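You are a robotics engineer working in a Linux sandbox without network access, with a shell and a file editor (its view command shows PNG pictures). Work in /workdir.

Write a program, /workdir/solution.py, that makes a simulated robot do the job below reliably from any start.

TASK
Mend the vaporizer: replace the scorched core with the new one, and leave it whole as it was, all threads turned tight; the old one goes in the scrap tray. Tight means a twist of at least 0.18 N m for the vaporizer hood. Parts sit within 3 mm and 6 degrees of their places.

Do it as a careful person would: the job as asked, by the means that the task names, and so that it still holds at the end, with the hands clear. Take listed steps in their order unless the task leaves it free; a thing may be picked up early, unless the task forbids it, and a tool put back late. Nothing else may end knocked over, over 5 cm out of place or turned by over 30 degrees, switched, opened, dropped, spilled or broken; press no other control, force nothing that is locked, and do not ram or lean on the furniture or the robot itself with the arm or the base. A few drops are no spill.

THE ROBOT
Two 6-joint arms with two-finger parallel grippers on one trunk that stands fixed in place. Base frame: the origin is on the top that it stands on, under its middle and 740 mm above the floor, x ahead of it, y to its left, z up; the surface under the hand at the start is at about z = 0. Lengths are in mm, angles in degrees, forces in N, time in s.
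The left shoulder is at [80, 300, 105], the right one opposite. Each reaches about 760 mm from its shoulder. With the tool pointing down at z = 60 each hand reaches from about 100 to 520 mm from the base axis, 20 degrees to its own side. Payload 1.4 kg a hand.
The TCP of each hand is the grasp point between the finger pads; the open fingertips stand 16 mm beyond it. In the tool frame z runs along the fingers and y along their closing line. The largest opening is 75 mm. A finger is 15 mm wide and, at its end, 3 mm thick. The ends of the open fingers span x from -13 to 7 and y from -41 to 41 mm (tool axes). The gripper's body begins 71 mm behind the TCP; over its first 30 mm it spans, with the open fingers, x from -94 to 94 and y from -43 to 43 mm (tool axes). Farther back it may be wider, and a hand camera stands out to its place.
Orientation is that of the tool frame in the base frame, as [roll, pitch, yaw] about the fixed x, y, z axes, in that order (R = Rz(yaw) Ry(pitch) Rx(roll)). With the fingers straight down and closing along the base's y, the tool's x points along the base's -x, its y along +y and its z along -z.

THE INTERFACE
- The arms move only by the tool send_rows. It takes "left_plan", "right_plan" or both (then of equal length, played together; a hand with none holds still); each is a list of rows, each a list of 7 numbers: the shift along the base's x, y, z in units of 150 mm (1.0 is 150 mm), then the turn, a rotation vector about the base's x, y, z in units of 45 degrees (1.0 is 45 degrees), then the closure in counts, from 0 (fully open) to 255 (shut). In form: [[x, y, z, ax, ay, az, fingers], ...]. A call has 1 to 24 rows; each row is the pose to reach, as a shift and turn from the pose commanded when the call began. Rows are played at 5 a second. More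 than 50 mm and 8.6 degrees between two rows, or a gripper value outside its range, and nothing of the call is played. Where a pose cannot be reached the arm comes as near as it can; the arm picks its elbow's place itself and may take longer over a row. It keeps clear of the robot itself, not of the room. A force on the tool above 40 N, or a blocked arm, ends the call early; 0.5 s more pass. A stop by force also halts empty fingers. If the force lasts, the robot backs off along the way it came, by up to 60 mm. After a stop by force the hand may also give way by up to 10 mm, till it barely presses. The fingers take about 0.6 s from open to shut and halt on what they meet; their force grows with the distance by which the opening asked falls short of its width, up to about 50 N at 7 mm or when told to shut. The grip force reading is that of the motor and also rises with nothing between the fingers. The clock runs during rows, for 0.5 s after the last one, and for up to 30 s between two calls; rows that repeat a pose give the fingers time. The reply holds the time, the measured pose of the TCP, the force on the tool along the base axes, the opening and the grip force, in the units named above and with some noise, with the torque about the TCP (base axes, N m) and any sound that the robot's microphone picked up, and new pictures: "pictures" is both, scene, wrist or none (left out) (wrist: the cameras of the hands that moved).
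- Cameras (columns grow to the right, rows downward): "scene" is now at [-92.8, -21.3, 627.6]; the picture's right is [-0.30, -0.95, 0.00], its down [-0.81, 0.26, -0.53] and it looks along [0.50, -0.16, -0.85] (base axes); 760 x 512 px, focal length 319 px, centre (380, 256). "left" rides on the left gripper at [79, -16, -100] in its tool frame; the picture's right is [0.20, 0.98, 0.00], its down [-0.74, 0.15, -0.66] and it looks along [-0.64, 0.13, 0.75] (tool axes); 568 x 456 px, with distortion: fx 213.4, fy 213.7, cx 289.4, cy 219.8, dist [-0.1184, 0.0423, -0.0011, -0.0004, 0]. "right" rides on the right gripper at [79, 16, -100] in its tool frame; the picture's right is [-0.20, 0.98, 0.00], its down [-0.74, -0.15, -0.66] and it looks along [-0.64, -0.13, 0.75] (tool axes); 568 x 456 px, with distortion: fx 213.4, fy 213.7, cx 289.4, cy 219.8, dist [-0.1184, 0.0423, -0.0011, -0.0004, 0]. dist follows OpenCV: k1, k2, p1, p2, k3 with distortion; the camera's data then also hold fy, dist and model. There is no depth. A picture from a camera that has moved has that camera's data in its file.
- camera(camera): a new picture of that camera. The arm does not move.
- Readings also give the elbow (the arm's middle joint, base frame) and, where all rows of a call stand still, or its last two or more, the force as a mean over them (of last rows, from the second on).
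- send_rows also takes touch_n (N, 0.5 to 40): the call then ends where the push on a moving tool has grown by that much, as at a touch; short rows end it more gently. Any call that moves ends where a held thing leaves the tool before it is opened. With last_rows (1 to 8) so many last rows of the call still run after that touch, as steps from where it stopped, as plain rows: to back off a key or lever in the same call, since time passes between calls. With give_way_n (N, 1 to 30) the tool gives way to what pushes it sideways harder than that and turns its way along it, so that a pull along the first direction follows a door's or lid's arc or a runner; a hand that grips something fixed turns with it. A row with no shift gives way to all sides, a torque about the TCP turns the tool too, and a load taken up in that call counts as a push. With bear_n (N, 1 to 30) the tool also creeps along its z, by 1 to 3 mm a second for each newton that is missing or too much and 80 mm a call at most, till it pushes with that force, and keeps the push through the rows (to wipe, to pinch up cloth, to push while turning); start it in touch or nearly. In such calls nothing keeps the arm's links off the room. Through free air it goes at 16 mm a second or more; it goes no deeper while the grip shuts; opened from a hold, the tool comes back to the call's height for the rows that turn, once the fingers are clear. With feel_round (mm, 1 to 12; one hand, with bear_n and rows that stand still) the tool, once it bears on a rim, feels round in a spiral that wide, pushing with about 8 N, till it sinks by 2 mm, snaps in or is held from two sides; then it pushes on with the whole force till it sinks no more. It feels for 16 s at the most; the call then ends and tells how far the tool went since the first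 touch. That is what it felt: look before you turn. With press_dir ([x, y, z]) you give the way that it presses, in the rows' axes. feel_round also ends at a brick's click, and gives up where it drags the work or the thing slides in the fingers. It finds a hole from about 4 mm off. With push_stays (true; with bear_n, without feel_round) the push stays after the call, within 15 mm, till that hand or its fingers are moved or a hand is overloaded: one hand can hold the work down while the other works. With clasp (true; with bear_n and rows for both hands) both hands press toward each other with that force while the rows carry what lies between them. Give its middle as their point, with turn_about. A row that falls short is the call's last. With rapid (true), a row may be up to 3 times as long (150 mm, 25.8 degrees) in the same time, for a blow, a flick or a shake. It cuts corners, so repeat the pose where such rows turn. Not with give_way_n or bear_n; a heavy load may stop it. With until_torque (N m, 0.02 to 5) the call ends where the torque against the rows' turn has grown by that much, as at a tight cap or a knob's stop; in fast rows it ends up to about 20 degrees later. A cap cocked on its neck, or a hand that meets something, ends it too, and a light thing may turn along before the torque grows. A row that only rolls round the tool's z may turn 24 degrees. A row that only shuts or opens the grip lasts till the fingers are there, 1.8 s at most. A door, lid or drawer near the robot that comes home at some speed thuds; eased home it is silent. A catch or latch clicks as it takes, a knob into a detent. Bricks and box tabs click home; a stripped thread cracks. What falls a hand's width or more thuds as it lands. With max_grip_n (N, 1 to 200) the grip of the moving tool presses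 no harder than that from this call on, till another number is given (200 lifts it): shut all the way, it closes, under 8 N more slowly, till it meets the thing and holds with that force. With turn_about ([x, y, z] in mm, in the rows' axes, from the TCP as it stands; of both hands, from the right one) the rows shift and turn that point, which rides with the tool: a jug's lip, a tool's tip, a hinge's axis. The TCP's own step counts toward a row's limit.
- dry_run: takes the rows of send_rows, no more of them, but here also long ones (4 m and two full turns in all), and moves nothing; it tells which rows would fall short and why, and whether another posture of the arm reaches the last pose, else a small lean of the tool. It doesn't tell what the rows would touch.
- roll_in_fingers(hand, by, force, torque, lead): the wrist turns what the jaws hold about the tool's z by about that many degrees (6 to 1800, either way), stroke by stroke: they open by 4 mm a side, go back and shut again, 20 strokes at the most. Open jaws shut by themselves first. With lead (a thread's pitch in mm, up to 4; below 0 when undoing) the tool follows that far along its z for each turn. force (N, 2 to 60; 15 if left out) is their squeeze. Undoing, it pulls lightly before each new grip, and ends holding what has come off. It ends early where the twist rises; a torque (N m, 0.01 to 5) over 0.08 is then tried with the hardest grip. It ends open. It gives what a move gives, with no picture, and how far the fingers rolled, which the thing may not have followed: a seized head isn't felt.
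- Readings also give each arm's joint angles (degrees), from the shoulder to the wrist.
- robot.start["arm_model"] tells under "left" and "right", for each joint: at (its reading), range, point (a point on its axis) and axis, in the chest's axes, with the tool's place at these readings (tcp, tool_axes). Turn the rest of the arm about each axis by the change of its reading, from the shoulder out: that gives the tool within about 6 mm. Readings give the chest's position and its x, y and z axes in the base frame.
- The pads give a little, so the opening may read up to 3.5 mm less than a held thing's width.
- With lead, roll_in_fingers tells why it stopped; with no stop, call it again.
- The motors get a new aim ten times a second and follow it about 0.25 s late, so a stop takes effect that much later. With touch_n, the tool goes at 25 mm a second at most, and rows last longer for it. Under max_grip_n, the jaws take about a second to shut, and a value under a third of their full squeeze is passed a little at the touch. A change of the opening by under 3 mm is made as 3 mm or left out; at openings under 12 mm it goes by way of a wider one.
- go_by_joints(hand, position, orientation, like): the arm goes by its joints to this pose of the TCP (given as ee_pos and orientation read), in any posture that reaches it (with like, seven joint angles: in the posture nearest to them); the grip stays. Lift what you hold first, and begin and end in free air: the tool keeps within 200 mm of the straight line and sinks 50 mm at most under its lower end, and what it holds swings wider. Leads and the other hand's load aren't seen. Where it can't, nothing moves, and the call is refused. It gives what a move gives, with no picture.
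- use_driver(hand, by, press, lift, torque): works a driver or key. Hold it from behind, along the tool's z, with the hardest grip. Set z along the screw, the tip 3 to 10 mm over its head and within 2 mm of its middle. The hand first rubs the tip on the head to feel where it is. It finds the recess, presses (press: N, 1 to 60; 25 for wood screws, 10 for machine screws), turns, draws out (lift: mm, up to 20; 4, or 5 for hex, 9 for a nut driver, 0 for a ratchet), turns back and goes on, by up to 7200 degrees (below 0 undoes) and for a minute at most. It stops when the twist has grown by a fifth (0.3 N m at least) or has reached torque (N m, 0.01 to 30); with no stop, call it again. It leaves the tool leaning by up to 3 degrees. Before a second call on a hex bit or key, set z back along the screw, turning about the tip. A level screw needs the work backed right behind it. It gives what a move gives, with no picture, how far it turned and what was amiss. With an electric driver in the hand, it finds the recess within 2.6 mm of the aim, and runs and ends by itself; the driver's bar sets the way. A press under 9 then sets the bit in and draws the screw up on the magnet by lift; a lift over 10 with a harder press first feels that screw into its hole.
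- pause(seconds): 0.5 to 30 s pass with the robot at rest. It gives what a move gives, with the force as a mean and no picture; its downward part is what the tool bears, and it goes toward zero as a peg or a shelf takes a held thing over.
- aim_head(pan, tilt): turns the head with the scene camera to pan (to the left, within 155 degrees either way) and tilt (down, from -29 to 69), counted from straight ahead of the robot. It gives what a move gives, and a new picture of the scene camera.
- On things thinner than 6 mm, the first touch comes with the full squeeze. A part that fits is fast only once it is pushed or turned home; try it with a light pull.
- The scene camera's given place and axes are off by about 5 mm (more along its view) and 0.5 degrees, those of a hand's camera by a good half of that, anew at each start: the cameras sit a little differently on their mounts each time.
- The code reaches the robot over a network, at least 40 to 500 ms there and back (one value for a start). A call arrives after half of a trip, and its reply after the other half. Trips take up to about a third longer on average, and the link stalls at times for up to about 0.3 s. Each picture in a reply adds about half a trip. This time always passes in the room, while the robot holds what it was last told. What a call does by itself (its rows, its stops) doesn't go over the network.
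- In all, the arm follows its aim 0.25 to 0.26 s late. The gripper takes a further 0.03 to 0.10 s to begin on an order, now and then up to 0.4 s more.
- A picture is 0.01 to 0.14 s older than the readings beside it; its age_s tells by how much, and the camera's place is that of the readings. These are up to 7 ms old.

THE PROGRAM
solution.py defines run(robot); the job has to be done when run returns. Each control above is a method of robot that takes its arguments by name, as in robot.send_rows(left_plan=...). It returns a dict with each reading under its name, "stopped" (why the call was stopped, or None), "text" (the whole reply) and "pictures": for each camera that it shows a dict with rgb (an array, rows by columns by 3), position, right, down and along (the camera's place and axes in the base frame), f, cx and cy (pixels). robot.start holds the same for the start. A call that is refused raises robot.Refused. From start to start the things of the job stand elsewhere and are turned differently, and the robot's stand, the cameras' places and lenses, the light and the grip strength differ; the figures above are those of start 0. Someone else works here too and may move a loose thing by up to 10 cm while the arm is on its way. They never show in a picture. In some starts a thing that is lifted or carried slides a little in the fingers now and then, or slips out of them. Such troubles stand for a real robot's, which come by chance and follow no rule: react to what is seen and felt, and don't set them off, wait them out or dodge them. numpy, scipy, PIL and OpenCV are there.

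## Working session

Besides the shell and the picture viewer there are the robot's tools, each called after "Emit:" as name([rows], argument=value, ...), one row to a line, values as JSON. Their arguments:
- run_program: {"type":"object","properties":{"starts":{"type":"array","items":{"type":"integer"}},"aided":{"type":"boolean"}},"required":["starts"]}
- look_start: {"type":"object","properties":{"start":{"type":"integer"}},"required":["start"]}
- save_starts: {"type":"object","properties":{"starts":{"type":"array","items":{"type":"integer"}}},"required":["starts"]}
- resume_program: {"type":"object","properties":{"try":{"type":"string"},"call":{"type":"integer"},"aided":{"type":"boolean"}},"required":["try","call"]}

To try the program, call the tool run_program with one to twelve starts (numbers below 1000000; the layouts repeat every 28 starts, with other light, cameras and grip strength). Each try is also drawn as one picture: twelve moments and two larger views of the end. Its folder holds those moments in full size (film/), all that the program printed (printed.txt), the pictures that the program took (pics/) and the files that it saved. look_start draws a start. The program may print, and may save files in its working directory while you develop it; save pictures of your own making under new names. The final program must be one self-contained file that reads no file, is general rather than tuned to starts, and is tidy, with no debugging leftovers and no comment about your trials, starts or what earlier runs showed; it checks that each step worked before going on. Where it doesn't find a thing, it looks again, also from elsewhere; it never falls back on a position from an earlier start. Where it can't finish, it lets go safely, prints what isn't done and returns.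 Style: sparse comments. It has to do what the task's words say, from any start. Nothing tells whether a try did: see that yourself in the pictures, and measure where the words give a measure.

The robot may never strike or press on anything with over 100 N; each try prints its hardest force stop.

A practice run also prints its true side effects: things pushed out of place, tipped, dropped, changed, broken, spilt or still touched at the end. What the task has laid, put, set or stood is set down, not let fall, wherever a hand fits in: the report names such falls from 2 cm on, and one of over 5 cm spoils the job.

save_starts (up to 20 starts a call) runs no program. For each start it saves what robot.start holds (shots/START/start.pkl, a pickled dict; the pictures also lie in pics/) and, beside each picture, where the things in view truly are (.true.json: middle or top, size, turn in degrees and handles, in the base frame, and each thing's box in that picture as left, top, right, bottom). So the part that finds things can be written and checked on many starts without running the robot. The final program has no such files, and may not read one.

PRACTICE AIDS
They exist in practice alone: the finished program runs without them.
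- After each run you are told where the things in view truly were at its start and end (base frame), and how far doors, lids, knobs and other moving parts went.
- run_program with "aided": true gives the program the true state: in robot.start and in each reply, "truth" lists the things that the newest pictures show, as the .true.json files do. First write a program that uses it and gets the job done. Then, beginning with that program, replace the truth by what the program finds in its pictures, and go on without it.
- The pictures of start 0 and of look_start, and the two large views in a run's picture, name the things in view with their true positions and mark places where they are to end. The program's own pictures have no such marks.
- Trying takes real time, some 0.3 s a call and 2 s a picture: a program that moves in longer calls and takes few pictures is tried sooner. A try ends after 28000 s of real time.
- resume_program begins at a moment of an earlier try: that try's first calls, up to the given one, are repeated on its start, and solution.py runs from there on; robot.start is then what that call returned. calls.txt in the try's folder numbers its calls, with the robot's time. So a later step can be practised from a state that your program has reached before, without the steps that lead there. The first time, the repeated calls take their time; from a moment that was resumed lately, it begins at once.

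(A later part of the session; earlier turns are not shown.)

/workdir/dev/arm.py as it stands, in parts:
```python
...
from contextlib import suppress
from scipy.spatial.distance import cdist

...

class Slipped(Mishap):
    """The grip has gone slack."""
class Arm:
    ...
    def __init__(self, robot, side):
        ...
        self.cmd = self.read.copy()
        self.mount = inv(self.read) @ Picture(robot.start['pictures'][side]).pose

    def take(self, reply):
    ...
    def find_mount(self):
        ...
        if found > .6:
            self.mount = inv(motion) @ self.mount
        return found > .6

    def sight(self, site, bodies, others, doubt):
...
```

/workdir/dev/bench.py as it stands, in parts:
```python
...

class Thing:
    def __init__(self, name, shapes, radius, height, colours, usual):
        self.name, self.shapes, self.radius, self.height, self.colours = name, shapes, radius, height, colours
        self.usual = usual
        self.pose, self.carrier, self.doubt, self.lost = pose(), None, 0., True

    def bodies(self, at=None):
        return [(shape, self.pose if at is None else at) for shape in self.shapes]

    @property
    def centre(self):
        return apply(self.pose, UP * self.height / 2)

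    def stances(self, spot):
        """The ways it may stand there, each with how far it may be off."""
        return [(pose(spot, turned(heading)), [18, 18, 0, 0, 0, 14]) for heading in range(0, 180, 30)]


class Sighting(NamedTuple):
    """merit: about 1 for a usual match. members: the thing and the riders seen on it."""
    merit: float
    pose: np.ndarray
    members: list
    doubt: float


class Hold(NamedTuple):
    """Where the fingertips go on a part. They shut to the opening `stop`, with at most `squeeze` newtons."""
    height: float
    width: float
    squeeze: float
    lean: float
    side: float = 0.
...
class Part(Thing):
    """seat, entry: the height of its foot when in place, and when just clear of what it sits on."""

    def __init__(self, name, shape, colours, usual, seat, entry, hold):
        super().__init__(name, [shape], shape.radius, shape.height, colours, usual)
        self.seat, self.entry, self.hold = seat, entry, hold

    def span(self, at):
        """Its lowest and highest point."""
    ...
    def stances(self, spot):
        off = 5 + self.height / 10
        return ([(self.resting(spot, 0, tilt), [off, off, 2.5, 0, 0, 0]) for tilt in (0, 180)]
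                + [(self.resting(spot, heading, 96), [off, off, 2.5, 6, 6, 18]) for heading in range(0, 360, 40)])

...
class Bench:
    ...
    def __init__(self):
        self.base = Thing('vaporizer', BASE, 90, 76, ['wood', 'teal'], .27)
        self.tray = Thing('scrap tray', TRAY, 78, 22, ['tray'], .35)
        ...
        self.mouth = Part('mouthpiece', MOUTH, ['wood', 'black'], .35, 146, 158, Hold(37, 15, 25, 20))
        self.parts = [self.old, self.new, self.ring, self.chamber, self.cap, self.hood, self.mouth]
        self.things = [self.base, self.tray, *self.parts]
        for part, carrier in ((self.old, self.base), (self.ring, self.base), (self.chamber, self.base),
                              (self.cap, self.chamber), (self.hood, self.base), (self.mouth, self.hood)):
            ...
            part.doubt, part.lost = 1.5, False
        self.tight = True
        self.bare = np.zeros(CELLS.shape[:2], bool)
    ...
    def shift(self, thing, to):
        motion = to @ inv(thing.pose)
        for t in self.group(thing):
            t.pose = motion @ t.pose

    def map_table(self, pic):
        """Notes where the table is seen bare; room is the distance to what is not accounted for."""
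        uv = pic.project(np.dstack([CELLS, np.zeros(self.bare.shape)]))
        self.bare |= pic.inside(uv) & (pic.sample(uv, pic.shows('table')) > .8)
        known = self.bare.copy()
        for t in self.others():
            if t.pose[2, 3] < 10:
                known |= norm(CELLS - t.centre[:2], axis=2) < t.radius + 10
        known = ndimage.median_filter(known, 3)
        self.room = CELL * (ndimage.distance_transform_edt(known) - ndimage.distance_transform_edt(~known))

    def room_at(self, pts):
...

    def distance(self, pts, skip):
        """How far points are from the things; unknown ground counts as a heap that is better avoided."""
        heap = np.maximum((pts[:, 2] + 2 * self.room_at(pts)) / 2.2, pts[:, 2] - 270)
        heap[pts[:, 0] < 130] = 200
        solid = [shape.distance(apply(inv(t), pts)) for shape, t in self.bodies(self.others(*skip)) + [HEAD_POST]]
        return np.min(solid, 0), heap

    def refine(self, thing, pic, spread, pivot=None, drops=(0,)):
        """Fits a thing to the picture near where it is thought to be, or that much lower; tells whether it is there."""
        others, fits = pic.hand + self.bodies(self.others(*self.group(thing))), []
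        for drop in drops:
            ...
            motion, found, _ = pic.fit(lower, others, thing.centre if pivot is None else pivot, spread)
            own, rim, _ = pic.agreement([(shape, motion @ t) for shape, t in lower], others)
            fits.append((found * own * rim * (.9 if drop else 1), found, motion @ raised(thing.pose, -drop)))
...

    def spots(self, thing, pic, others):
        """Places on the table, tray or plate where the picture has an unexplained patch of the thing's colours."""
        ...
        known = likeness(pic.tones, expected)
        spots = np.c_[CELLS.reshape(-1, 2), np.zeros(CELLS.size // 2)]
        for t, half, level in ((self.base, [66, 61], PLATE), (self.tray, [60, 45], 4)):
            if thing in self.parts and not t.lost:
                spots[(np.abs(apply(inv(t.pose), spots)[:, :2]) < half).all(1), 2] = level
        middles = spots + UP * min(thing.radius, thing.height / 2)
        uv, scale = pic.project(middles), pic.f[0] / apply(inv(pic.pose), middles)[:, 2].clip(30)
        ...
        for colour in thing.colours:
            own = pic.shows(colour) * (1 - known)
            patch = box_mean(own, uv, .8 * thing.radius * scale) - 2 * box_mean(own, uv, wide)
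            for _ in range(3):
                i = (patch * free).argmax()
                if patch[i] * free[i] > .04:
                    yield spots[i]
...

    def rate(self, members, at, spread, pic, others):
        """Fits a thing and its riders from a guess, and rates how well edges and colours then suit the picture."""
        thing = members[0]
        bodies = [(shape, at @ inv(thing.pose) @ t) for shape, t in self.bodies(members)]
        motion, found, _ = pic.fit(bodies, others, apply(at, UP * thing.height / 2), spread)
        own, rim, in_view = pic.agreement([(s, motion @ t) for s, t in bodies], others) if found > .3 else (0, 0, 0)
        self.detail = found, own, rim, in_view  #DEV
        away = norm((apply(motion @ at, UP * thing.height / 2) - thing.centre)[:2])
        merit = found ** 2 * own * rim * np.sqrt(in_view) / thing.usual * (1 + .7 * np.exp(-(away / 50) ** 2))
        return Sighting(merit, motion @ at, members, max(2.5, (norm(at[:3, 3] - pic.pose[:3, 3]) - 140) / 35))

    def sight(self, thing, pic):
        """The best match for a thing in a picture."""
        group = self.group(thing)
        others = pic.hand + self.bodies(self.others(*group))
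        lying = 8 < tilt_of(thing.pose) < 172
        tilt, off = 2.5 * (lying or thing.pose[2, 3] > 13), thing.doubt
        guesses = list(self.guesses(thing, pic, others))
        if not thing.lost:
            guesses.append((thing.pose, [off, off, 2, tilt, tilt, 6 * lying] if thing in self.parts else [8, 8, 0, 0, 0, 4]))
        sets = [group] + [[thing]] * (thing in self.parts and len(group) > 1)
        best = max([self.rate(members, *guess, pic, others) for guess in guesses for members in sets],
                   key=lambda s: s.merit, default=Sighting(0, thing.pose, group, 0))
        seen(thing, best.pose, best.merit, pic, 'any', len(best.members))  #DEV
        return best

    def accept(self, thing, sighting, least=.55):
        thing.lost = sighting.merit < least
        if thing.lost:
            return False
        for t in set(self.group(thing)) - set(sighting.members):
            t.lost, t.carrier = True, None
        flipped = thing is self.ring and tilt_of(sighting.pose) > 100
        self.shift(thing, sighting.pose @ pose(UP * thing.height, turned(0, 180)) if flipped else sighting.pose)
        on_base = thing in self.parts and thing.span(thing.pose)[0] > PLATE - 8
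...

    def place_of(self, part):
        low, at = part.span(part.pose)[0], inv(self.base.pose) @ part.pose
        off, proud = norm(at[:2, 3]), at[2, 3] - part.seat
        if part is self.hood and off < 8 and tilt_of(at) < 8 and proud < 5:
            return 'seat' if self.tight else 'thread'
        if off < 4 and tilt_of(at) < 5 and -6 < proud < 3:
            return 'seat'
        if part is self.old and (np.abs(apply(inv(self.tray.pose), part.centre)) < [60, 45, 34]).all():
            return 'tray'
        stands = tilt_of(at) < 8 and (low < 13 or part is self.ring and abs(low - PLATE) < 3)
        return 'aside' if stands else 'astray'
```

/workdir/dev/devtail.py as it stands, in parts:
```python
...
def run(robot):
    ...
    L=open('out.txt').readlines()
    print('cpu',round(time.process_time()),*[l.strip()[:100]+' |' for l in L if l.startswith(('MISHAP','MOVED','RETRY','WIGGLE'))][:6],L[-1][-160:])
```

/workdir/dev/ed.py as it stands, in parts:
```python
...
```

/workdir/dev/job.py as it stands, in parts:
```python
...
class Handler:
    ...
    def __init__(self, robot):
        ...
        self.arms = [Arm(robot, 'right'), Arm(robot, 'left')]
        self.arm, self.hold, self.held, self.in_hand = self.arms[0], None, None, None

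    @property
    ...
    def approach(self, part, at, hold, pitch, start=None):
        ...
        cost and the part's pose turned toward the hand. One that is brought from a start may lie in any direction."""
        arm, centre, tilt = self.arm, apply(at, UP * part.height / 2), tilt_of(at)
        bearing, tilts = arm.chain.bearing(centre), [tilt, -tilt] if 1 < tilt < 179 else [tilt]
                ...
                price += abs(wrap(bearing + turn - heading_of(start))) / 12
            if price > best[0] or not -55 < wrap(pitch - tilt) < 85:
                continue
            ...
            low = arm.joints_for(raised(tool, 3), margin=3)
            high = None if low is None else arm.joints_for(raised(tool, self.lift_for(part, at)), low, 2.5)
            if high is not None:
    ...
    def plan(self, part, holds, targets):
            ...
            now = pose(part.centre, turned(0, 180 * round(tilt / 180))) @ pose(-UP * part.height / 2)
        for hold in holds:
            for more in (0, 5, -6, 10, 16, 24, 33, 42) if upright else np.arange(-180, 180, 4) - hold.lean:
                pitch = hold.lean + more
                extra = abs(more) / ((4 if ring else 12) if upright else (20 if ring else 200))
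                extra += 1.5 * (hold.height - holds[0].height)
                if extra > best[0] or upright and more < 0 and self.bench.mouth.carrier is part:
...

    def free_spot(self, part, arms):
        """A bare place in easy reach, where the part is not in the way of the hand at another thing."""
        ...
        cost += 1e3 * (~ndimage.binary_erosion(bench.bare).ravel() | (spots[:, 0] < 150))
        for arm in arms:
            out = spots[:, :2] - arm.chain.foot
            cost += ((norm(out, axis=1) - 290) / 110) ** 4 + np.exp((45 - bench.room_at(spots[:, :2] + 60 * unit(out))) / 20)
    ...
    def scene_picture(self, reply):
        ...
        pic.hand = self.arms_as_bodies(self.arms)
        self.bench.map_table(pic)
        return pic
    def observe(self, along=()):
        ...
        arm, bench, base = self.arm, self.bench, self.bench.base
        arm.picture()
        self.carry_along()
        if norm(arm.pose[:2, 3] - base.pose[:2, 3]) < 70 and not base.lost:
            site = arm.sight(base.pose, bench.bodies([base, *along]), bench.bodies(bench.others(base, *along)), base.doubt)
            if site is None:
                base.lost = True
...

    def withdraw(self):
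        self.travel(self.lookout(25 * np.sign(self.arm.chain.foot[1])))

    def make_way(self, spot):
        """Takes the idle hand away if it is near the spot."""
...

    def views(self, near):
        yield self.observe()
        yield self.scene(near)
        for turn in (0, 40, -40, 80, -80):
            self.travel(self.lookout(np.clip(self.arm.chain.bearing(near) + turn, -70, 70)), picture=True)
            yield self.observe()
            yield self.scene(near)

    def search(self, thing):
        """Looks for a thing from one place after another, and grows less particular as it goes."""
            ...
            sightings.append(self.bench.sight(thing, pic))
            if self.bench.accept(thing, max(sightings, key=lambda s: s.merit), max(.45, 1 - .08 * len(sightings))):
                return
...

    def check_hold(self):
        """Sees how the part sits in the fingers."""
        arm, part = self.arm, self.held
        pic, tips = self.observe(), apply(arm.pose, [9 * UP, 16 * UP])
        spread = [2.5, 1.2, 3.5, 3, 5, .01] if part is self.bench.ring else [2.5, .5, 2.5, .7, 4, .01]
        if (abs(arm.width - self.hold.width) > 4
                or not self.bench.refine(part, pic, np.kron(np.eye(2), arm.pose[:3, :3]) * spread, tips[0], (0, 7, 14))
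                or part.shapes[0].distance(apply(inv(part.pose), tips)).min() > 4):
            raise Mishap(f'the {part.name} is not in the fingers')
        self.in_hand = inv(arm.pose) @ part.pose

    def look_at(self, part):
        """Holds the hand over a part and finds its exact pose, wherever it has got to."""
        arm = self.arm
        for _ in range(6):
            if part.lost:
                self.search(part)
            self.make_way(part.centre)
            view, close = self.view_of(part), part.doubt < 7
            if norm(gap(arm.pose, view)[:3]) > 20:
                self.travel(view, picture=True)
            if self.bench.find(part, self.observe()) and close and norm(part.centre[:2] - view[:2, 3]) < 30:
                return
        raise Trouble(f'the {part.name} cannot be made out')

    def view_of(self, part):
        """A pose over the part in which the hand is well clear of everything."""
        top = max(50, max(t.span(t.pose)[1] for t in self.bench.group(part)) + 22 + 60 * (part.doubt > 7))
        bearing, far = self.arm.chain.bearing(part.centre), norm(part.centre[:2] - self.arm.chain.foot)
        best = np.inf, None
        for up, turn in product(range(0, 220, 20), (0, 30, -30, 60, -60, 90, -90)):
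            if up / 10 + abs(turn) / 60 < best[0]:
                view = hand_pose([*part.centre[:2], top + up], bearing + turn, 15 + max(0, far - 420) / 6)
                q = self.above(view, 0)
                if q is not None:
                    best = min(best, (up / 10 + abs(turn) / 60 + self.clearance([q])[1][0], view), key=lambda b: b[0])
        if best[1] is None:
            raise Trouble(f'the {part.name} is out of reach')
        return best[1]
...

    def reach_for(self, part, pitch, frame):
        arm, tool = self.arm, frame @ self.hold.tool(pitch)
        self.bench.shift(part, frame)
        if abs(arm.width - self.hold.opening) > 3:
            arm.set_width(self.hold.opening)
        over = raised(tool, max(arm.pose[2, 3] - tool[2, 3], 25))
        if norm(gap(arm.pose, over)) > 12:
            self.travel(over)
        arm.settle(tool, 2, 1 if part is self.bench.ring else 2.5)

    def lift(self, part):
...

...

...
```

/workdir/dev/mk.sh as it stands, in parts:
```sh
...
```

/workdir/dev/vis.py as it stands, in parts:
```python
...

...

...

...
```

View /workdir/tmp/a.png

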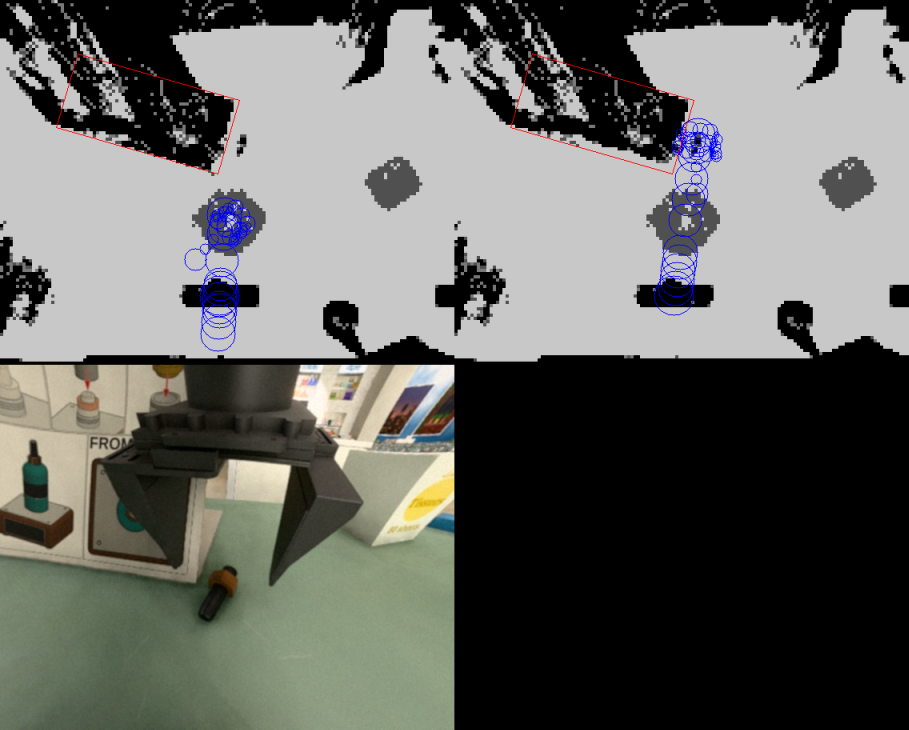

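```bash
cd /workdir/dev; mkdir -p old/v29; cp *.py old/v29/
cat > ../tmp/e1.py <<'E'
from ed import *
method('vis.py','agreement','''
    def agreement(self, bodies, others):
        """How far the bodies' pixels have their colours, how far they lack those of what lies behind,
        and how far the pixels round them have these."""
        eye = self.pose[:3, 3]
        corners = np.vstack([self.project(apply(t, s.outline(apply(inv(t), eye), 10)[0])) for s, t in bodies])
        low, high = corners.min(0).clip(-self.size), np.minimum(corners.max(0), 2 * self.size)
        margin = 3 + (high - low) / 8
        uv = np.dstack(np.meshgrid(*np.linspace(low - margin, high + margin, 40).T))
        tones, uv = self.sample(uv, self.tones).reshape(-1, 3), uv.reshape(-1, 2)
        (near, which, _, stuff), (far, _, _, behind) = self.cast(uv, bodies), self.cast(uv, others)
        own = self.inside(uv) & (near < far)
        rim = ndimage.binary_dilation(which.reshape(40, 40) >= 0, iterations=5).ravel() & (which < 0)
        if not own.any() or not rim.any():
            return 0., 0., 0.
        usual = np.where(self.inside(uv) & (behind < STUFF['hand']), likeness(tones, behind), .5)
        unlike = 1 - np.max([likeness(tones, s) for s in np.unique(stuff[own])], 0)
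        return likeness(tones, stuff)[own].mean(), 1 - usual[own].mean(), np.maximum(usual, .6 * unlike)[rim].mean()
''')
sub('vis.py','''        """Along each normal, in half pixels: edge strength, and how well the colours beside it suit."""''','''        """Along each normal, in half pixels: the contrast, how clearly it peaks, and how well the colours beside it suit."""''')
sub('vis.py','''        return step, np.exp(-miss / 2), 3 + .03 * rgb[:, 4:-4].mean(2)
''','''        peak = np.pad((step[:, 1:-1] >= step[:, :-2]) & (step[:, 1:-1] > step[:, 2:]), ((0, 0), (1, 1)))
        clear = peak * step ** 2 / (step ** 2 + (3 + .03 * rgb[:, 4:-4].mean(2)) ** 2)
        return step, clear * np.sqrt(step / (cv2.dilate(step, np.ones((1, 13))) + 1e-6)), np.exp(-miss / 2)

    def evidence(self, bodies, others):
        """The log odds, up to a constant, that the picture shows the bodies just there."""
        _, uv, normal, stuff = self.contour(bodies, others)
        if len(uv) < 12:
            return -np.inf
        clear = (self.edge_profiles(uv, normal, stuff, 4)[1] * np.exp(-.5 * (np.arange(-8, 9) / 1.6) ** 2)).max(1)
        inner = stuff[:, 0] == stuff[:, 1]
        edges, creases = np.average(clear, weights=np.where(inner, .2, 1)), (clear[inner].sum() + 1) / (inner.sum() + 4)
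        signs = [edges, creases, min(1, len(uv) / 250), *self.agreement(bodies, others)]
        self.signs = signs  #DEV
        return np.log(np.add(signs, [.05, .05, 0, .05, .05, .05])) @ [13, 3, 4.5, 2.5, 2, 7]
''')
sub('vis.py','''            step, suits, floor = self.edge_profiles(uv, normal, stuff, reach)
            peak = np.zeros_like(step, bool)
            peak[:, 1:-1] = (step[:, 1:-1] >= step[:, :-2]) & (step[:, 1:-1] > step[:, 2:])
            merit = peak * suits * step ** 2 / (step ** 2 + floor ** 2)
            merit *= np.sqrt(step / (cv2.dilate(step, np.ones((1, 13))) + 1e-6))
''','''            step, clear, suits = self.edge_profiles(uv, normal, stuff, reach)
            merit = clear * suits
''')
s=open('bench.py').read()
a,b=s.index('class Thing:'),s.index('class Hold(')
s=s[:a]+'''class Thing:
    """distinct: how seldom anything else looks like it, in log odds."""

    def __init__(self, name, shapes, radius, height, colours, distinct):
        self.name, self.shapes, self.radius, self.height = name, shapes, radius, height
        self.colours, self.distinct = colours, distinct
        self.pose, self.carrier, self.doubt, self.lost, self.not_at = pose(), None, 0., True, []

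    def bodies(self):
        return [(shape, self.pose) for shape in self.shapes]

    def middle(self, at):
        return apply(at, UP * self.height / 2)

    @property
    def centre(self):
        return self.middle(self.pose)

    def stances(self, spot):
        """The ways it may stand there, each with how far it may be off."""
        return [(pose(spot, turned(heading)), [18, 18, 0, 0, 0, 14]) for heading in range(0, 180, 30)]


class Sighting(NamedTuple):
    """members: the thing and the riders seen on it."""
    odds: float
    pose: np.ndarray
    members: list
    doubt: float


'''+s[b:]
open('bench.py','w').write(s)
sub('bench.py','''    """seat, entry: the height of its foot when in place, and when just clear of what it sits on."""

    def __init__(self, name, shape, colours, usual, seat, entry, hold):
        super().__init__(name, [shape], shape.radius, shape.height, colours, usual)
        self.seat, self.entry, self.hold = seat, entry, hold
''','''    """seat, entry: the height of its foot when in place, and when just clear of what it sits on.
    rests: the tilts at which it may lie. fallen: the holds for it when it does not stand upright."""

    def __init__(self, name, shape, colours, distinct, seat, entry, rests, hold, *fallen):
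        super().__init__(name, [shape], shape.radius, shape.height, colours, distinct)
        self.seat, self.entry, self.rests, self.hold, self.fallen = seat, entry, rests, hold, fallen
''')
sub('bench.py','''        return ([(self.resting(spot, 0, tilt), [off, off, 2.5, 0, 0, 0]) for tilt in (0, 180)]
                + [(self.resting(spot, heading, 96), [off, off, 2.5, 6, 6, 18]) for heading in range(0, 360, 40)])''','''        return ([(self.resting(spot, 0, tilt), [off, off, 3, 0, 0, 0]) for tilt in (0, 180)]
                + [(self.resting(spot, heading, tilt), [off, off, 3, 5, 5, 18]) for heading in range(0, 360, 40) for tilt in self.rests])''')
s=open('bench.py').read()
a,b=s.index("        self.base = Thing("),s.index("        self.parts = [")
s=s[:a]+'''        self.base = Thing('vaporizer', BASE, 90, 76, ['wood', 'teal'], 17)
        self.tray = Thing('scrap tray', TRAY, 78, 22, ['tray'], 19)
        as_core = 64, 76, [59, 103], Hold(34, 24, 25, 12), Hold(20, 37, 25, 12)
        self.old = Part('scorched core', core('scorch'), ['scorch'], 14.5, *as_core)
        self.new = Part('new core', core('ceramic'), ['ceramic'], 14, *as_core)
        self.ring = Part('seal ring', RING, ['red'], 17.5, 87, 105, [90], Hold(8.3, 37, 200, 2, stop=34.3), *DEEP)
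        self.chamber = Part('herb chamber', CHAMBER, ['gold', 'black', 'steel'], 13.5, 97, 105, [90],
                            Hold(17, 37, 25, 15), Hold(20, 37, 25, 15))
        self.cap = Part('screen cap', CAP, ['gold'], 13.5, 125, 131, [90],
                        Hold(17, 37, 20, 12), Hold(13, 37, 20, 12), Hold(3, 37, 20, 12))
        self.hood = Part('vaporizer hood', HOOD, ['teal'], 14.5, 71, 141, [90], Hold(69, 54, 35, 20), Hold(62, 54, 35, 20))
        self.mouth = Part('mouthpiece', MOUTH, ['wood', 'black'], 18, 146, 158, [98], Hold(37, 15, 25, 20), Hold(23, 26.5, 25, 20))
'''+s[b:]
open('bench.py','w').write(s)
method('bench.py','group','''
    def group(self, thing, lost=False):
        """The thing and all that it carries, or was last known to carry."""
        riders = [t for t in self.parts if t.carrier is thing and (lost or not t.lost)]
        return [thing] + [t for rider in riders for t in self.group(rider, lost)]
''')
sub('bench.py','''        for t in self.group(thing):
            t.pose = motion @ t.pose''','''        for t in self.group(thing, lost=True):
            t.pose = motion @ t.pose''')
sub('bench.py','own, rim, _ = pic.agreement','own, _, rim = pic.agreement')
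sub('bench.py','''        spots = np.c_[CELLS.reshape(-1, 2), np.zeros(CELLS.size // 2)]
        for t, half, level in ((self.base, [66, 61], PLATE), (self.tray, [60, 45], 4)):
            if thing in self.parts and not t.lost:
                spots[(np.abs(apply(inv(t.pose), spots)[:, :2]) < half).all(1), 2] = level
''','''        spots = self.footing(CELLS.reshape(-1, 2)) * [1, 1, thing in self.parts]
''')
sub('bench.py','''    def spots(self''','''    def footing(self, xy):
        """The points of the table, the tray or the vaporizer's plate at these places."""
        spots = np.pad(np.atleast_2d(xy), ((0, 0), (0, 1)))
        for t, half, level in ((self.base, [68, 63], PLATE), (self.tray, [60, 45], 4)):
            spots[(np.abs(apply(inv(t.pose), spots)[:, :2]) < half).all(1) & (not t.lost), 2] = level
        return spots.squeeze()

    def spots(self''')
sub('bench.py','''            own = pic.shows(colour) * (1 - known)
''','''            own = pic.shows(colour) * (1 - known)
            if colour == 'steel':  # it mirrors what is round it, and shows by its edges
                spread = lambda image, n: cv2.morphologyEx(image, cv2.MORPH_GRADIENT, np.ones((n, n)))
                own = (spread(pic.tones[..., 0], 5) > .25) & (spread(expected, 11) == 0) & (expected < STUFF['hand'])
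''')
method('bench.py','guesses','''
    def seats(self, part):
        """The ways a part may sit on what it belongs on, each with how far it may be off."""
        host = self.hosts.get(part, self.base)
        for z in np.arange(HOME if part is self.hood else part.seat, part.entry + 3, 9):
            yield self.seat_on(host, z), [3, 3, 4, 5, 5, 0]
        for heading in range(0, 360, 45) if part is self.ring else ():
            cocked = pose(apply(host.pose, UP * (part.entry - 2)), turned(heading, 30))
            yield cocked @ pose([4, 0, -3]), [3, 3, 3, 9, 9, 0]

    def seat_on(self, host, z):
        return host.pose @ pose(UP * (z - {self.base: 0, self.hood: HOME, self.chamber: self.chamber.seat}[host]))
''')
method('bench.py','rate','''
    def rate(self, members, at, spread, pic, others):
        """Fits a thing and its riders from a guess, and rates the match."""
        thing = members[0]
        bodies = [(shape, at @ inv(thing.pose) @ t) for shape, t in self.bodies(members)]
        motion, found, _ = pic.fit(bodies, others, thing.middle(at), spread)
        odds = thing.distinct + pic.evidence([(s, motion @ t) for s, t in bodies], others) if found > .3 else -np.inf
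        self.raw = odds  #DEV
        near = lambda spot, reach: np.exp(-(norm((thing.middle(motion @ at) - spot)[:2]) / reach) ** 2)
        odds += 1.5 * near(thing.centre, 80) + 5 * (not thing.lost and thing.doubt < 7) * near(thing.centre, 20)
        odds -= 4 * sum(near(spot, 35) for spot in thing.not_at)
        return Sighting(odds, motion @ at, members, max(2.5, (norm(at[:3, 3] - pic.pose[:3, 3]) - 140) / 35))
''')
method('bench.py','sight','''
    def sight(self, thing, pic):
        """The best match for a thing in a picture. It is sought farther and farther from where it should be."""
        group = self.group(thing, lost=thing in self.parts)
        sets = [group] + [[thing]] * (thing in self.parts and len(group) > 1)
        others, best = pic.hand + self.bodies(self.others(*group)), Sighting(-99, thing.pose, group, 0)

        def better(guesses):
            return max([best, *(self.rate(members, *guess, pic, others) for guess in guesses for members in sets)], key=lambda s: s.odds)

        if not thing.lost:
            lying = 8 < tilt_of(thing.pose) < 172
            tilt, off = 2.5 * (lying or thing.pose[2, 3] > 13), thing.doubt
            best = better([(thing.pose, [off, off, 3, tilt, tilt, 6 * lying] if thing in self.parts else [8, 8, 0, 0, 0, 4])])
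        if thing in self.parts and not self.hosts.get(thing, self.base).lost:
            best = better(self.seats(thing))
        if best.odds < 7:
            best = better(guess for spot in self.spots(thing, pic, others) for guess in thing.stances(spot))
        if thing in self.parts and (-15 < best.odds < 7 or tilt_of(best.pose) > 50):
            best = better(thing.stances(self.footing(thing.middle(best.pose)[:2])))
        seen(thing, best.pose, best.odds, pic, 'any', len(best.members))  #DEV
        return best
''')
method('bench.py','accept','''
    def accept(self, thing, sighting, least=0.):
        thing.lost = sighting.odds < least
        if thing.lost:
            return False
        for rider in self.group(thing, lost=True):
            rider.lost = rider not in sighting.members
        flipped = thing is self.ring and tilt_of(sighting.pose) > 100
        self.shift(thing, sighting.pose @ pose(UP * thing.height, turned(0, 180)) if flipped else sighting.pose)
        thing.doubt = sighting.doubt
        if thing in self.parts:
            on_base = self.base if self.footing(thing.centre[:2])[2] == PLATE else None
            thing.carrier = self.hosts.get(thing, self.base) if self.place_of(thing) == 'seat' else on_base
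        return True
''')
method('bench.py','place_of','''
    def place_of(self, part):
        at = inv(self.seat_on(self.hosts.get(part, self.base), part.seat)) @ part.pose
        off, proud, level = norm(at[:2, 3]), at[2, 3], self.footing(part.centre[:2])[2]
        if part is self.hood and off < 8 and tilt_of(at) < 8 and proud < 5:
            return 'seat' if self.tight else 'thread'
        if off < 4 and tilt_of(at) < 5 and -6 < proud < 3:
            return 'seat'
        if part is self.old and 0 < level < PLATE:
            return 'tray'
        if level == PLATE and not (part is self.ring and abs(part.pose[2, 3] - PLATE) < 3):
            return 'astray'
        return 'aside' if tilt_of(part.pose) < 8 or part in self.hosts else 'astray'
''')
s=open('bench.py').read()
a,b=s.index("        for part, carrier in"),s.index("        self.tight = True")
s=s[:a]+'''        self.hosts = {self.cap: self.chamber, self.mouth: self.hood}
        for part in set(self.parts) - {self.new}:
            part.pose, part.carrier = pose(UP * (HOME if part is self.hood else part.seat)), self.hosts.get(part, self.base)
            part.doubt, part.lost = 1.5, False
'''+s[b:]
open('bench.py','w').write(s)
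E
../py ../tmp/e1.py
cat > ev.py <<'E'
from offl import *
def cases(path='cases'): return pickle.load(open(f'/workdir/tmp/{path}.pkl','rb'))
def unpack(c):
    o,th,pic=pickle.loads(zlib.decompress(c['blob']));pic.rgb=np.float32(pic.rgb);b=Bench();by={t.name:t for t in b.things}
    for t,n in zip(o.things,b.things): n.pose,n.carrier,n.doubt,n.lost=t.pose,t.carrier and by[t.carrier.name],t.doubt,t.lost
    b.bare,b.room,b.tight=o.bare,o.room*1.,o.tight
    return b,by[th.name],pic
H={t.name:t.height for t in Bench().things}
def label(c,at):
    if not c['truth']: return 0
    d=norm((apply(at,UP*H[c['name']]/2)-c['truth'][0])*[1,1,1.5]);dt=abs(tilt_of(at)-c['truth'][1])
    if c['name']=='seal ring': dt=min(dt,abs(180-tilt_of(at)-c['truth'][1]))
    return 2 if d<(26 if c['scene'] else 18) and dt<25 else 1 if d<42 else 0
if __name__=='__main__':
    part=int(sys.argv[1]);out={}
    for i,c in enumerate(cases()):
        if i%2!=part: continue
        b,th,pic=unpack(c);S=[];rate=b.rate;t0=time.process_time()
        def r2(*a):
            s=rate(*a)
            if s.odds>-15: S.append((s.odds,b.raw,label(c,s.pose),s.pose,len(s.members),pic.signs))
            return s
        b.rate=r2;b.sight(th,pic);out[i]=(sorted(S,key=lambda s:-s[0]),time.process_time()-t0)
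    pickle.dump(out,open(f'/workdir/tmp/res{part}.pkl','wb'))
E
(../py ev.py 0 & ../py ev.py 1; wait) 2>&1 | tail
```

```text
Still running in the background as job /tmp/bash_jobs.1000/5f6346f7afff (pid 7485).
```

```bash
cd /workdir/dev; cat > ../tmp/e1.py <<'E'
from ed import *
# --- obstacle map
method('bench.py','map_table','''
    def map_table(self, pic):
        """Notes where the table is seen bare; room is the distance to what is not accounted for."""
        uv = pic.project(np.dstack([CELLS, np.zeros(self.bare.shape)]))
        self.bare |= pic.inside(uv) & (pic.sample(uv, cv2.erode(pic.shows('table'), np.ones((5, 5)))) > .8)
        known = self.bare.copy()
        for t in self.others():
            known |= norm(CELLS - t.centre[:2], axis=2) < t.radius + 14
        known = ndimage.median_filter(known, 5)
        self.room = CELL * (ndimage.distance_transform_edt(known) - ndimage.distance_transform_edt(~known))
''')
method('bench.py','room_at','''
    def room_at(self, pts, room=None):
        return ndimage.map_coordinates(self.room if room is None else room, ((pts[:, :2] - CORNER) / CELL).T, order=1, mode='nearest')
''')
method('bench.py','distance','''
    def distance(self, pts, skip):
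        """How far points are from the things, and from what may stand on unknown ground.
        That is taken to be the taller the more ground it covers, and to lean back a little."""
        feet = pts - pts[:, 2:] * [.4, 0, 1]
        tall = (-6 * self.room_at(feet, ndimage.minimum_filter(self.room, 21))).clip(0, 270)
        heap = np.where(feet[:, 0] < 150, 200, np.maximum(self.room_at(feet), pts[:, 2] - tall))
        solid = [shape.distance(apply(inv(t), pts)) for shape, t in self.bodies(self.others(*skip)) + [HEAD_POST]]
        return np.min(solid, 0), heap
''')
sub('bench.py','''        self.seat, self.entry, self.rests, self.hold, self.fallen = seat, entry, rests, hold, fallen
''','''        self.seat, self.entry, self.rests, self.hold, self.fallen = seat, entry, rests, hold, fallen
        self.checked = False
''')
sub('arm.py','''class Slipped(Mishap):''','''class OutOfReach(Trouble):
    """This arm cannot get at a part."""


class Slipped(Mishap):''')
sub('arm.py','''        self.mount = inv(self.read) @ Picture(robot.start['pictures'][side]).pose
''','''        self.mount, self.mounted = inv(self.read) @ Picture(robot.start['pictures'][side]).pose, False
''')
sub('arm.py','''            self.mount = inv(motion) @ self.mount
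        return found > .6
''','''            self.mount, self.mounted = inv(motion) @ self.mount, True
''')
sub('job.py','''        self.arm, self.hold, self.held, self.in_hand = self.arms[0], None, None, None
''','''        self.arm = self.main = self.arms[0]
        self.hold = self.held = self.in_hand = None
''')
sub('job.py','''            if price > best[0] or not -55''','''            elif start is not None and 30 < abs(tilt) < 150:  # lying with its top to one side, it is easiest to stand up
                price = abs(abs(wrap(turn + 180 * (tilt < 0))) - 60) / 8
            if price > best[0] or not -55''')
sub('job.py','''        arm, centre, tilt = self.arm, apply(at, UP * part.height / 2), tilt_of(at)''','''        arm, centre, tilt = self.arm, part.middle(at), tilt_of(at)''')
method('job.py','lift_for','''
    def on_stack(self, at):
        return norm(apply(inv(self.bench.base.pose), at[:3, 3])[:2]) < 20

    def lift_for(self, part, at):
        return max(part.entry - at[2, 3], 0) + 8 if self.on_stack(at) else 25
''')
sub('job.py','''        for hold in holds:
            for more''','''        for rank, hold in enumerate(holds):
            for more''')
sub('job.py','extra += 1.5 * (hold.height - holds[0].height)','extra += 4 * rank * (not hold.side)')
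method('job.py','withdraw','''
    def withdraw(self):
        self.travel(self.lookout(40 * np.sign(self.arm.chain.foot[1])))
''')
method('job.py','views','''
    def views(self, near):
        yield self.observe()
        yield self.scene(near)
        for turn in (0, 40, -40, 80, -80):
            self.travel(self.lookout(np.clip(self.arm.chain.bearing(near) + turn, -70, 70)), picture=True)
            yield self.observe()
            yield self.scene(near - [0, 400 * int(turn / 80), 0])
''')
sub('job.py','''max(sightings, key=lambda s: s.merit), max(.45, 1 - .08 * len(sightings))):''','''max(sightings, key=lambda s: s.odds), 3.5 - .6 * len(sightings)):''')
method('job.py','check_hold','''
    def check_hold(self):
        """Sees how the part sits in the fingers. They may hide one that was picked up lying."""
        arm, part = self.arm, self.held
        pic, tips = self.observe(), apply(arm.pose, [9 * UP, 16 * UP])
        spread = [2.5, 1.2, 3.5, 3, 5, .01] if part is self.bench.ring else [2.5, .5, 2.5, .7, 4, .01]
        seen = self.bench.refine(part, pic, np.kron(np.eye(2), arm.pose[:3, :3]) * spread, tips[0], (0, 7, 14))
        if (abs(arm.width - self.hold.width) > 4 or not (seen or self.hold in part.fallen)
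                or part.shapes[0].distance(apply(inv(part.pose), tips)).min() > 4):
            raise Mishap(f'the {part.name} is not in the fingers')
        self.in_hand = inv(arm.pose) @ part.pose
'''.replace('seen','shown'))
method('job.py','look_at','''
    def look_at(self, part):
        """Holds the hand over a part and finds its exact pose, wherever it has got to."""
        arm, part.not_at = self.arm, []
        for _ in range(7):
            if part.lost:
                self.search(part)
            self.make_way(part.centre)
            if arm.width > part.hold.opening + 3:
                arm.set_width(part.hold.opening)
            view, close = self.view_of(part), part.doubt < 7
            if norm(gap(arm.pose, view)[:3]) > 20:
                self.travel(view, picture=True)
            if not self.bench.find(part, self.observe()):
                part.not_at.append(part.centre)
            elif close and norm(part.centre[:2] - view[:2, 3]) < 30:
                return
        raise OutOfReach(f'the {part.name} cannot be made out')
''')
sub('job.py','''                q = self.above(view, 0)
                if q is not None:
                    best = min(best, (up / 10 + abs(turn) / 60 + self.clearance([q])[1][0], view), key=lambda b: b[0])
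        if best[1] is None:
            raise Trouble(''','''                q = self.above(view, 0)
                if q is not None:
                    best = min(best, (up / 10 + abs(turn) / 60 + self.clearance([q])[1][0], view), key=lambda b: b[0])
        if best[1] is None:
            raise OutOfReach(''')
sub('job.py','product(range(0, 220, 20),','product(range(0, 160, 20),')
method('job.py','reach_for','''
    def reach_for(self, part, pitch, frame):
        arm, tool = self.arm, frame @ self.hold.tool(pitch)
        self.bench.shift(part, frame)
        if abs(arm.width - self.hold.opening) > 3:
            arm.set_width(self.hold.opening)
        over = raised(tool, max(arm.pose[2, 3] - tool[2, 3], 25))
        way = gap(arm.pose, over)
        if norm(way) > 12:
            self.travel(over)
        if norm(way[3:]) > 25:
            self.bench.refine(part, self.observe(), [2, 2, 2, 0, 0, 0])
        arm.settle(part.pose @ self.hold.tool(pitch), 2, 1 if part is self.bench.ring else 2.5)
''')
sub('job.py','if self.height_over(target) > 12:','if self.height_over(target) > 19:')
sub('job.py','''        askew = [] if tilt < 30 else [(3, 7), (30, 96)] if part is bench.mouth else [(2, 8), (5, 15), (30, 92)]
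        return [(price, part.resting(table, 0, t)) for price, t in [(0, 0)] + askew]''','''        tilts = [0] + [7, 11 if part is bench.mouth else 15, *[50] * (part is bench.cap), *part.rests] * int(tilt > 30)
        return [(t / 3, part.resting(table, 0, t)) for t in tilts]''')
sub('job.py','''        table = self.free_spot(part, [self.arm])''','''        table = self.free_spot(part)''')
sub('job.py','''    def free_spot(self, part, arms):''','''    def free_spot(self, part):''')
sub('job.py','''        for arm in arms:
            out =''','''        for arm in {self.arm, self.main}:
            out =''')
sub('job.py','''            holds = [part.hold] if part is not bench.ring or place == 'seat' else BY_WALL if goal == 'seat' else DEEP
''','''            holds = part.fallen if tilt_of(part.pose) > 40 else [part.hold]
            if part is bench.ring and place != 'seat':
                holds = BY_WALL if goal == 'seat' else part.fallen
''')
sub('job.py',"raise Trouble(f'the {part.name} cannot be taken from","raise OutOfReach(f'the {part.name} cannot be taken from")
method('job.py','bring','''
    def needs(self, part):
        """What has to be seen to before the part goes into its seat."""
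        bench = self.bench
        under = bench.parts[bench.parts.index(part) - 1]
        if self.on_stack(part.pose) or under is bench.old:
            return None
        if part is bench.hood and bench.mouth not in bench.group(part) and not bench.mouth.checked:
            return bench.mouth, 'aside'
        return None if under.checked else (under, 'seat')

    def advance(self, part, goal):
        """Does the next thing that gets the part to its goal; tells whether it is seen to be there."""
        bench = self.bench
        for thing in [bench.base] + [bench.tray] * (goal == 'tray'):
            if thing.lost:
                self.search(thing)
            self.make_way(thing.centre)
        self.look_at(part)
        if self.arm is not self.main:
            self.transfer(part, 'aside')
            self.change_arms()
        elif bench.place_of(part) == goal:
            return True
        elif goal == 'seat' and self.needs(part):
            self.bring(*self.needs(part))
        else:
            self.transfer(part, goal)
        return False

    def bring(self, part, goal):
        """Gets a part into its seat, onto the table or into the tray. What one arm cannot reach, the other fetches."""
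        for _ in range(14):
            TAG[0] = part.name.split()[-1] + '>' + goal  #DEV
            try:
                try:
                    part.checked = self.advance(part, goal)
                    if part.checked:
                        return
                except OutOfReach as e:
                    print('MISHAP reach:', e)  #DEV
                    self.change_arms()
            except Mishap as mishap:
                print('MISHAP', mishap)  #DEV
                self.recover()
        raise Trouble(f'the {part.name} could not be moved')

    def change_arms(self):
        self.withdraw()
        self.arm = self.idle
        if not self.arm.mounted:
            self.calibrate()

    def calibrate(self):
        """Learns how the arm is bent by looking at the vaporizer from three sides; tells whether it was seen."""
        arm, bench, base, pictures = self.arm, self.bench, self.bench.base, []
        for turn, back, z in [(0, 35, 240), (35, 30, 225), (-35, 30, 225)] * 2:
            if base.lost:
                self.search(base)
            heading = arm.chain.bearing(base.centre) + turn
            with suppress(Mishap):
                self.travel(hand_pose(base.pose[:3, 3] + turned(heading) @ [-back, 0, z], heading, 25), picture=True)
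                pictures.append(self.observe([bench.hood] * bench.tight))
            if len(pictures) == 3:
                break
        return pictures
''')
sub('job.py','''        arm.picture()
        self.carry_along()
''','''        arm.picture()
        if not arm.mounted and not self.held:
            arm.find_mount()
        self.carry_along()
''')
sub('job.py','''        arm, part = self.arm, self.held
        with suppress(Mishap):
            arm.relax()''','''        arm, part = self.arm, self.held
        for other in self.bench.parts:
            other.checked = False
        with suppress(Trouble):
            arm.relax()''')
sub('job.py','''                spot = self.free_spot(part, [arm])''','''                spot = self.free_spot(part)''')
sub('job.py','''arm.chain.bearing(spot) - heading_of(arm.pose)])''','''arm.chain.bearing(spot) - arm.chain.bearing(part.centre)])''')
method('job.py','survey','''
    def survey(self):
        """Finds the things and picks the arm."""
        bench, base = self.bench, self.bench.base
        if not bench.find(base, self.scene_picture(self.robot.start)):
            self.search(base)
        self.arm = self.main = min(self.arms, key=lambda a: norm(a.chain.foot - base.centre[:2]))
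        for arm in self.arms:
            bench.map_table(arm.picture())
        pictures = self.calibrate()
        if not pictures:
            raise Trouble('the vaporizer cannot be made out')
        pictures.append(self.scene(np.r_[self.arm.chain.foot + [280, 0], 0]))
        for thing in (bench.tray, bench.new):
            if not bench.accept(thing, max((bench.sight(thing, pic) for pic in pictures), key=lambda s: s.odds), 2):
                self.search(thing)
''')
method('job.py','unscrew','''
    def comes_off(self):
        """Tries the hood with a light pull."""
        arm, hood, level = self.arm, self.bench.hood, self.arm.pose
        arm.move(raised(level, 12), step=3, picture=True)
        self.check_hold()
        if hood.pose[2, 3] > hood.seat + 3:
            return True
        arm.move(level, step=3)
        return False

    def unscrew(self, pitch):
        """Turns the hood till it comes off, and ends holding it."""
        hood, home = self.bench.hood, self.turn_now()
        self.bench.tight = False
        if hood.pose[2, 3] > hood.seat - 1.5:
            self.grip(hood)
            if self.comes_off():
                return
        first, last = self.sweep(pitch)
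        for _ in range(int(2400 / (last - first))):
            loose = hood.pose[2, 3] > hood.seat - 1.5
            end = max(home, first + 25) if loose else last
            self.regrip(pitch, first, 45 if hood.pose[2, 3] < HOME + 1 else None)
            self.swing(pitch, end, min(PITCH * (end - first) / 360, max(hood.seat - hood.pose[2, 3], 0)))
            if loose and self.comes_off():
                return
        raise Trouble('the hood does not come off')
''')
sub('job.py','self.bench.tight = self.bench.hood.pose[2, 3] < HOME + 3','self.bench.tight = bool(self.bench.hood.pose[2, 3] < HOME + 3)')
s=open('job.py').read()
s=s[:s.index('    def mend(self):')]+'''    def mend(self, steps):
        """Works through the steps, striking out each one that is done."""
        self.survey()
        while steps:
            self.bring(*steps[0])
            steps.pop(0)
            for rider in self.bench.hosts:
                if rider.lost:
                    with suppress(Trouble):
                        self.search(rider)


def run(robot):
    job = Job(robot)
    JOB.append(job)  #DEV
    bench = job.bench
    steps = [(bench.hood, 'aside'), (bench.chamber, 'aside'), (bench.ring, 'aside'), (bench.old, 'tray'),
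             *[(part, 'seat') for part in bench.parts[1:]]]
    try:
        job.mend(steps)
        print('DONE')  #DEV
    except Trouble as trouble:
        traceback.print_exc(file=__import__('sys').stdout)  #DEV
        job.recover()
        words = {'aside': 'taken off', 'tray': 'put in the scrap tray', 'seat': 'fitted'}
        print(f'Stopped: {trouble}. Not done:', ', '.join(f'{part.name} {words[goal]}' for part, goal in steps))
    with suppress(Trouble):
        job.withdraw()
'''
open('job.py','w').write(s)
s=open('devtail.py').read()
s=s.replace("""l.strip()[:100]+' |' for l in L if l.startswith(('MISHAP','MOVED','RETRY','WIGGLE'))][:6],L[-1][-160:])""","""l.strip().replace('MISHAP ','').replace('the ','').split('hand): ')[-1].split(';')[0].split('. Not')[0][:70]+' |' for l in L if l.startswith(('MISHAP','MOVED','RETRY','WIGGLE','DONE','Stopped','DROP'))][-9:],L[-1][-160:] if not L[-1][0].isdigit() and 'resid' not in L[-1] else '')""")
open('devtail.py','w').write(s)
E
../py ../tmp/e1.py; ./mk.sh; ls -la ../tmp/res*
```

```text
-rw-r--r-- 1 agent agent 2520838 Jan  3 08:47 ../tmp/res1.pkl
```

```bash
cd /workdir/dev; cat /tmp/bash_jobs.1000/5f6346f7afff/stdout; cat > ../tmp/e2.py <<'E'
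from ev import *
import collections
C=cases();R={**pickle.load(open('../tmp/res0.pkl','rb')),**pickle.load(open('../tmp/res1.pkl','rb'))};S=collections.defaultdict(list)
for i,c in enumerate(C):
    K,t=R[i]
    best=lambda ls,k=1:max([s[k] for s in K if s[2] in ls],default=-20)
    S[c['name'],c['scene']].append((i,best([2]),best([1]),best([0]),t))
    if not c['lost'] and (not K or K[0][2]!=2 or K[0][0]<5): print('act',i,c['name'],c['run'],c['call'],K and np.array(K[0][:3]))
    if K and K[0][2]!=2 and K[0][0]>1.5: print('bad',i,c['name'],c['scene'],np.array(K[0][:3]),round(tilt_of(K[0][3])),c['truth'] and c['truth'][1],round(best([2],0),1))
for k,v in sorted(S.items()):
    v=np.array(v);t=v[v[:,1]>-20];print(k,len(v),len(t),'true',np.percentile(t[:,1],[10,30,50,90]).round(1) if len(t) else '','false',np.percentile(v[:,3],[50,80,95,100]).round(1),'wrongpose',(t[:,2]>t[:,1]).sum(),'falsewins',(t[:,3]>t[:,1:3].max(1)).sum(),'s',v[:,4].mean().round(1),v[:,4].max().round(1))
E
../py ../tmp/e2.py | sed 's/  */ /g'
```

```text
bad 9 scorched core True [6.05 4.58 1. ] 180 0 5.8
bad 22 screen cap False [1.81 0.4 1. ] 86 0 -20
act 35 new core 026_start101 2 [-3.9 -3.9 0. ]
act 36 new core 026_start101 3 [3.01 3.01 2. ]
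bad 45 scorched core False [5.53 4.03 1. ] 180 0 4.2
bad 51 scorched core True [4.66 3.19 1. ] 180 0 4.6
bad 57 screen cap False [2. 0.53 1. ] 93 0 -20
bad 59 screen cap False [2.36 0.93 1. ] 88 0 -20
bad 83 screen cap False [1.86 0.41 1. ] 93 0 -20
bad 87 screen cap False [1.52 0.18 1. ] 84 0 -20
bad 89 screen cap False [2.33 0.96 1. ] 84 0 -20
bad 105 scorched core True [5.22 3.74 1. ] 180 0 5.1
bad 117 screen cap True [1.77 0.41 0. ] 180 23 -20
act 135 seal ring 026_start104 102 [4.1 3.69 2. ]
bad 154 screen cap False [2.87 1.42 1. ] 91 0 -20
act 173 new core 026_start105 2 [-6.02 -6.02 0. ]
act 212 herb chamber 027_start113 119 [-0.93 -2.28 0. ]
act 213 herb chamber 027_start113 120 [-3.56 -3.56 0. ]
act 218 new core 027_start114 2 [-8.38 -8.38 0. ]
act 219 new core 027_start114 3 [-7.02 -7.02 0. ]
act 220 new core 027_start114 3 [-7.02 -7.02 0. ]
act 229 new core 027_start115 2 [-9.76 -9.76 0. ]
bad 309 screen cap False [3.86 3.74 1. ] 0 180 3.5
act 318 new core 026_start108 2 [-4.33 -4.33 0. ]
bad 327 scorched core True [2.33 0.88 1. ] 102 0 1.9
bad 335 screen cap False [1.66 0.18 1. ] 97 0 -20
bad 337 screen cap True [2.75 1.36 0. ] 0 0 -20
bad 341 screen cap False [2.59 1.11 1. ] 90 0 -20
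bad 343 screen cap False [2.78 1.3 1. ] 96 0 -20
act 386 vaporizer hood 026_start110 21 []
act 447 new core 027_start118 2 [-6.73 -7.86 0. ]
act 448 new core 027_start118 3 [4.93 4.93 2. ]
bad 461 herb chamber False [1.64 0.84 0. ] 83 0 -20
act 480 new core 027_start123 2 [-5.91 -5.91 0. ]
('herb chamber', False) 69 58 true [1.4 4.7 6.8 9.6] false [-4.5 -2.3 -0.7 0.8] wrongpose 0 falsewins 0 s 5.7 15.6
('herb chamber', True) 14 11 true [-0.1 0.1 2.2 4.8] false [-2.4 -1.2 -0.5 -0.2] wrongpose 0 falsewins 0 s 5.8 7.6
('mouthpiece', False) 37 13 true [-0.1 3.7 6.2 8.9] false [-5.5 -3.5 -2.3 -1.9] wrongpose 0 falsewins 1 s 1.6 2.5
('mouthpiece', True) 13 9 true [4.1 4.3 4.9 5.9] false [-2.9 -2. -0.8 -0.2] wrongpose 0 falsewins 0 s 1.5 1.9
('new core', False) 71 55 true [4.1 5.5 6.5 9.5] false [-7.6 -5.9 -2.5 -1.6] wrongpose 0 falsewins 0 s 2.4 4.9
('new core', True) 13 12 true [0.5 2.7 3.5 6.7] false [-3.7 -3.2 0.4 1. ] wrongpose 0 falsewins 0 s 2.6 3.0
('scorched core', False) 39 37 true [2. 4.1 5.4 8.9] false [-11.1 -4.8 -0.3 0.7] wrongpose 2 falsewins 0 s 2.6 6.1
('scorched core', True) 10 10 true [0.7 2.4 3.4 4.3] false [-3.1 -1.9 -1.5 -1.2] wrongpose 4 falsewins 0 s 2.4 2.9
('screen cap', False) 51 15 true [-1. 1.4 2.3 8.6] false [-3.4 -2.4 -0.4 0.1] wrongpose 1 falsewins 0 s 1.1 2.4
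('screen cap', True) 13 4 true [-1. 1.4 1.9 2.1] false [-1.6 -0.2 0.8 1.4] wrongpose 1 falsewins 0 s 1.0 1.2
('seal ring', False) 54 53 true [ 8.6 9.4 10.1 11.5] false [-20. -20. -3.9 -2.6] wrongpose 0 falsewins 0 s 0.5 0.7
('seal ring', True) 5 5 true [-0.1 2.8 3.7 4. ] false [-10. -3.3 -3.3 -3.3] wrongpose 1 falsewins 0 s 0.9 1.0
('vaporizer hood', False) 85 71 true [3.5 6.1 6.8 8.2] false [-20. -20. -6. -2.7] wrongpose 1 falsewins 0 s 2.7 10.9
('vaporizer hood', True) 16 13 true [1.2 4.3 5.2 8.1] false [-7.7 -5.7 -2. 1.6] wrongpose 0 falsewins 0 s 2.8 4.4
```

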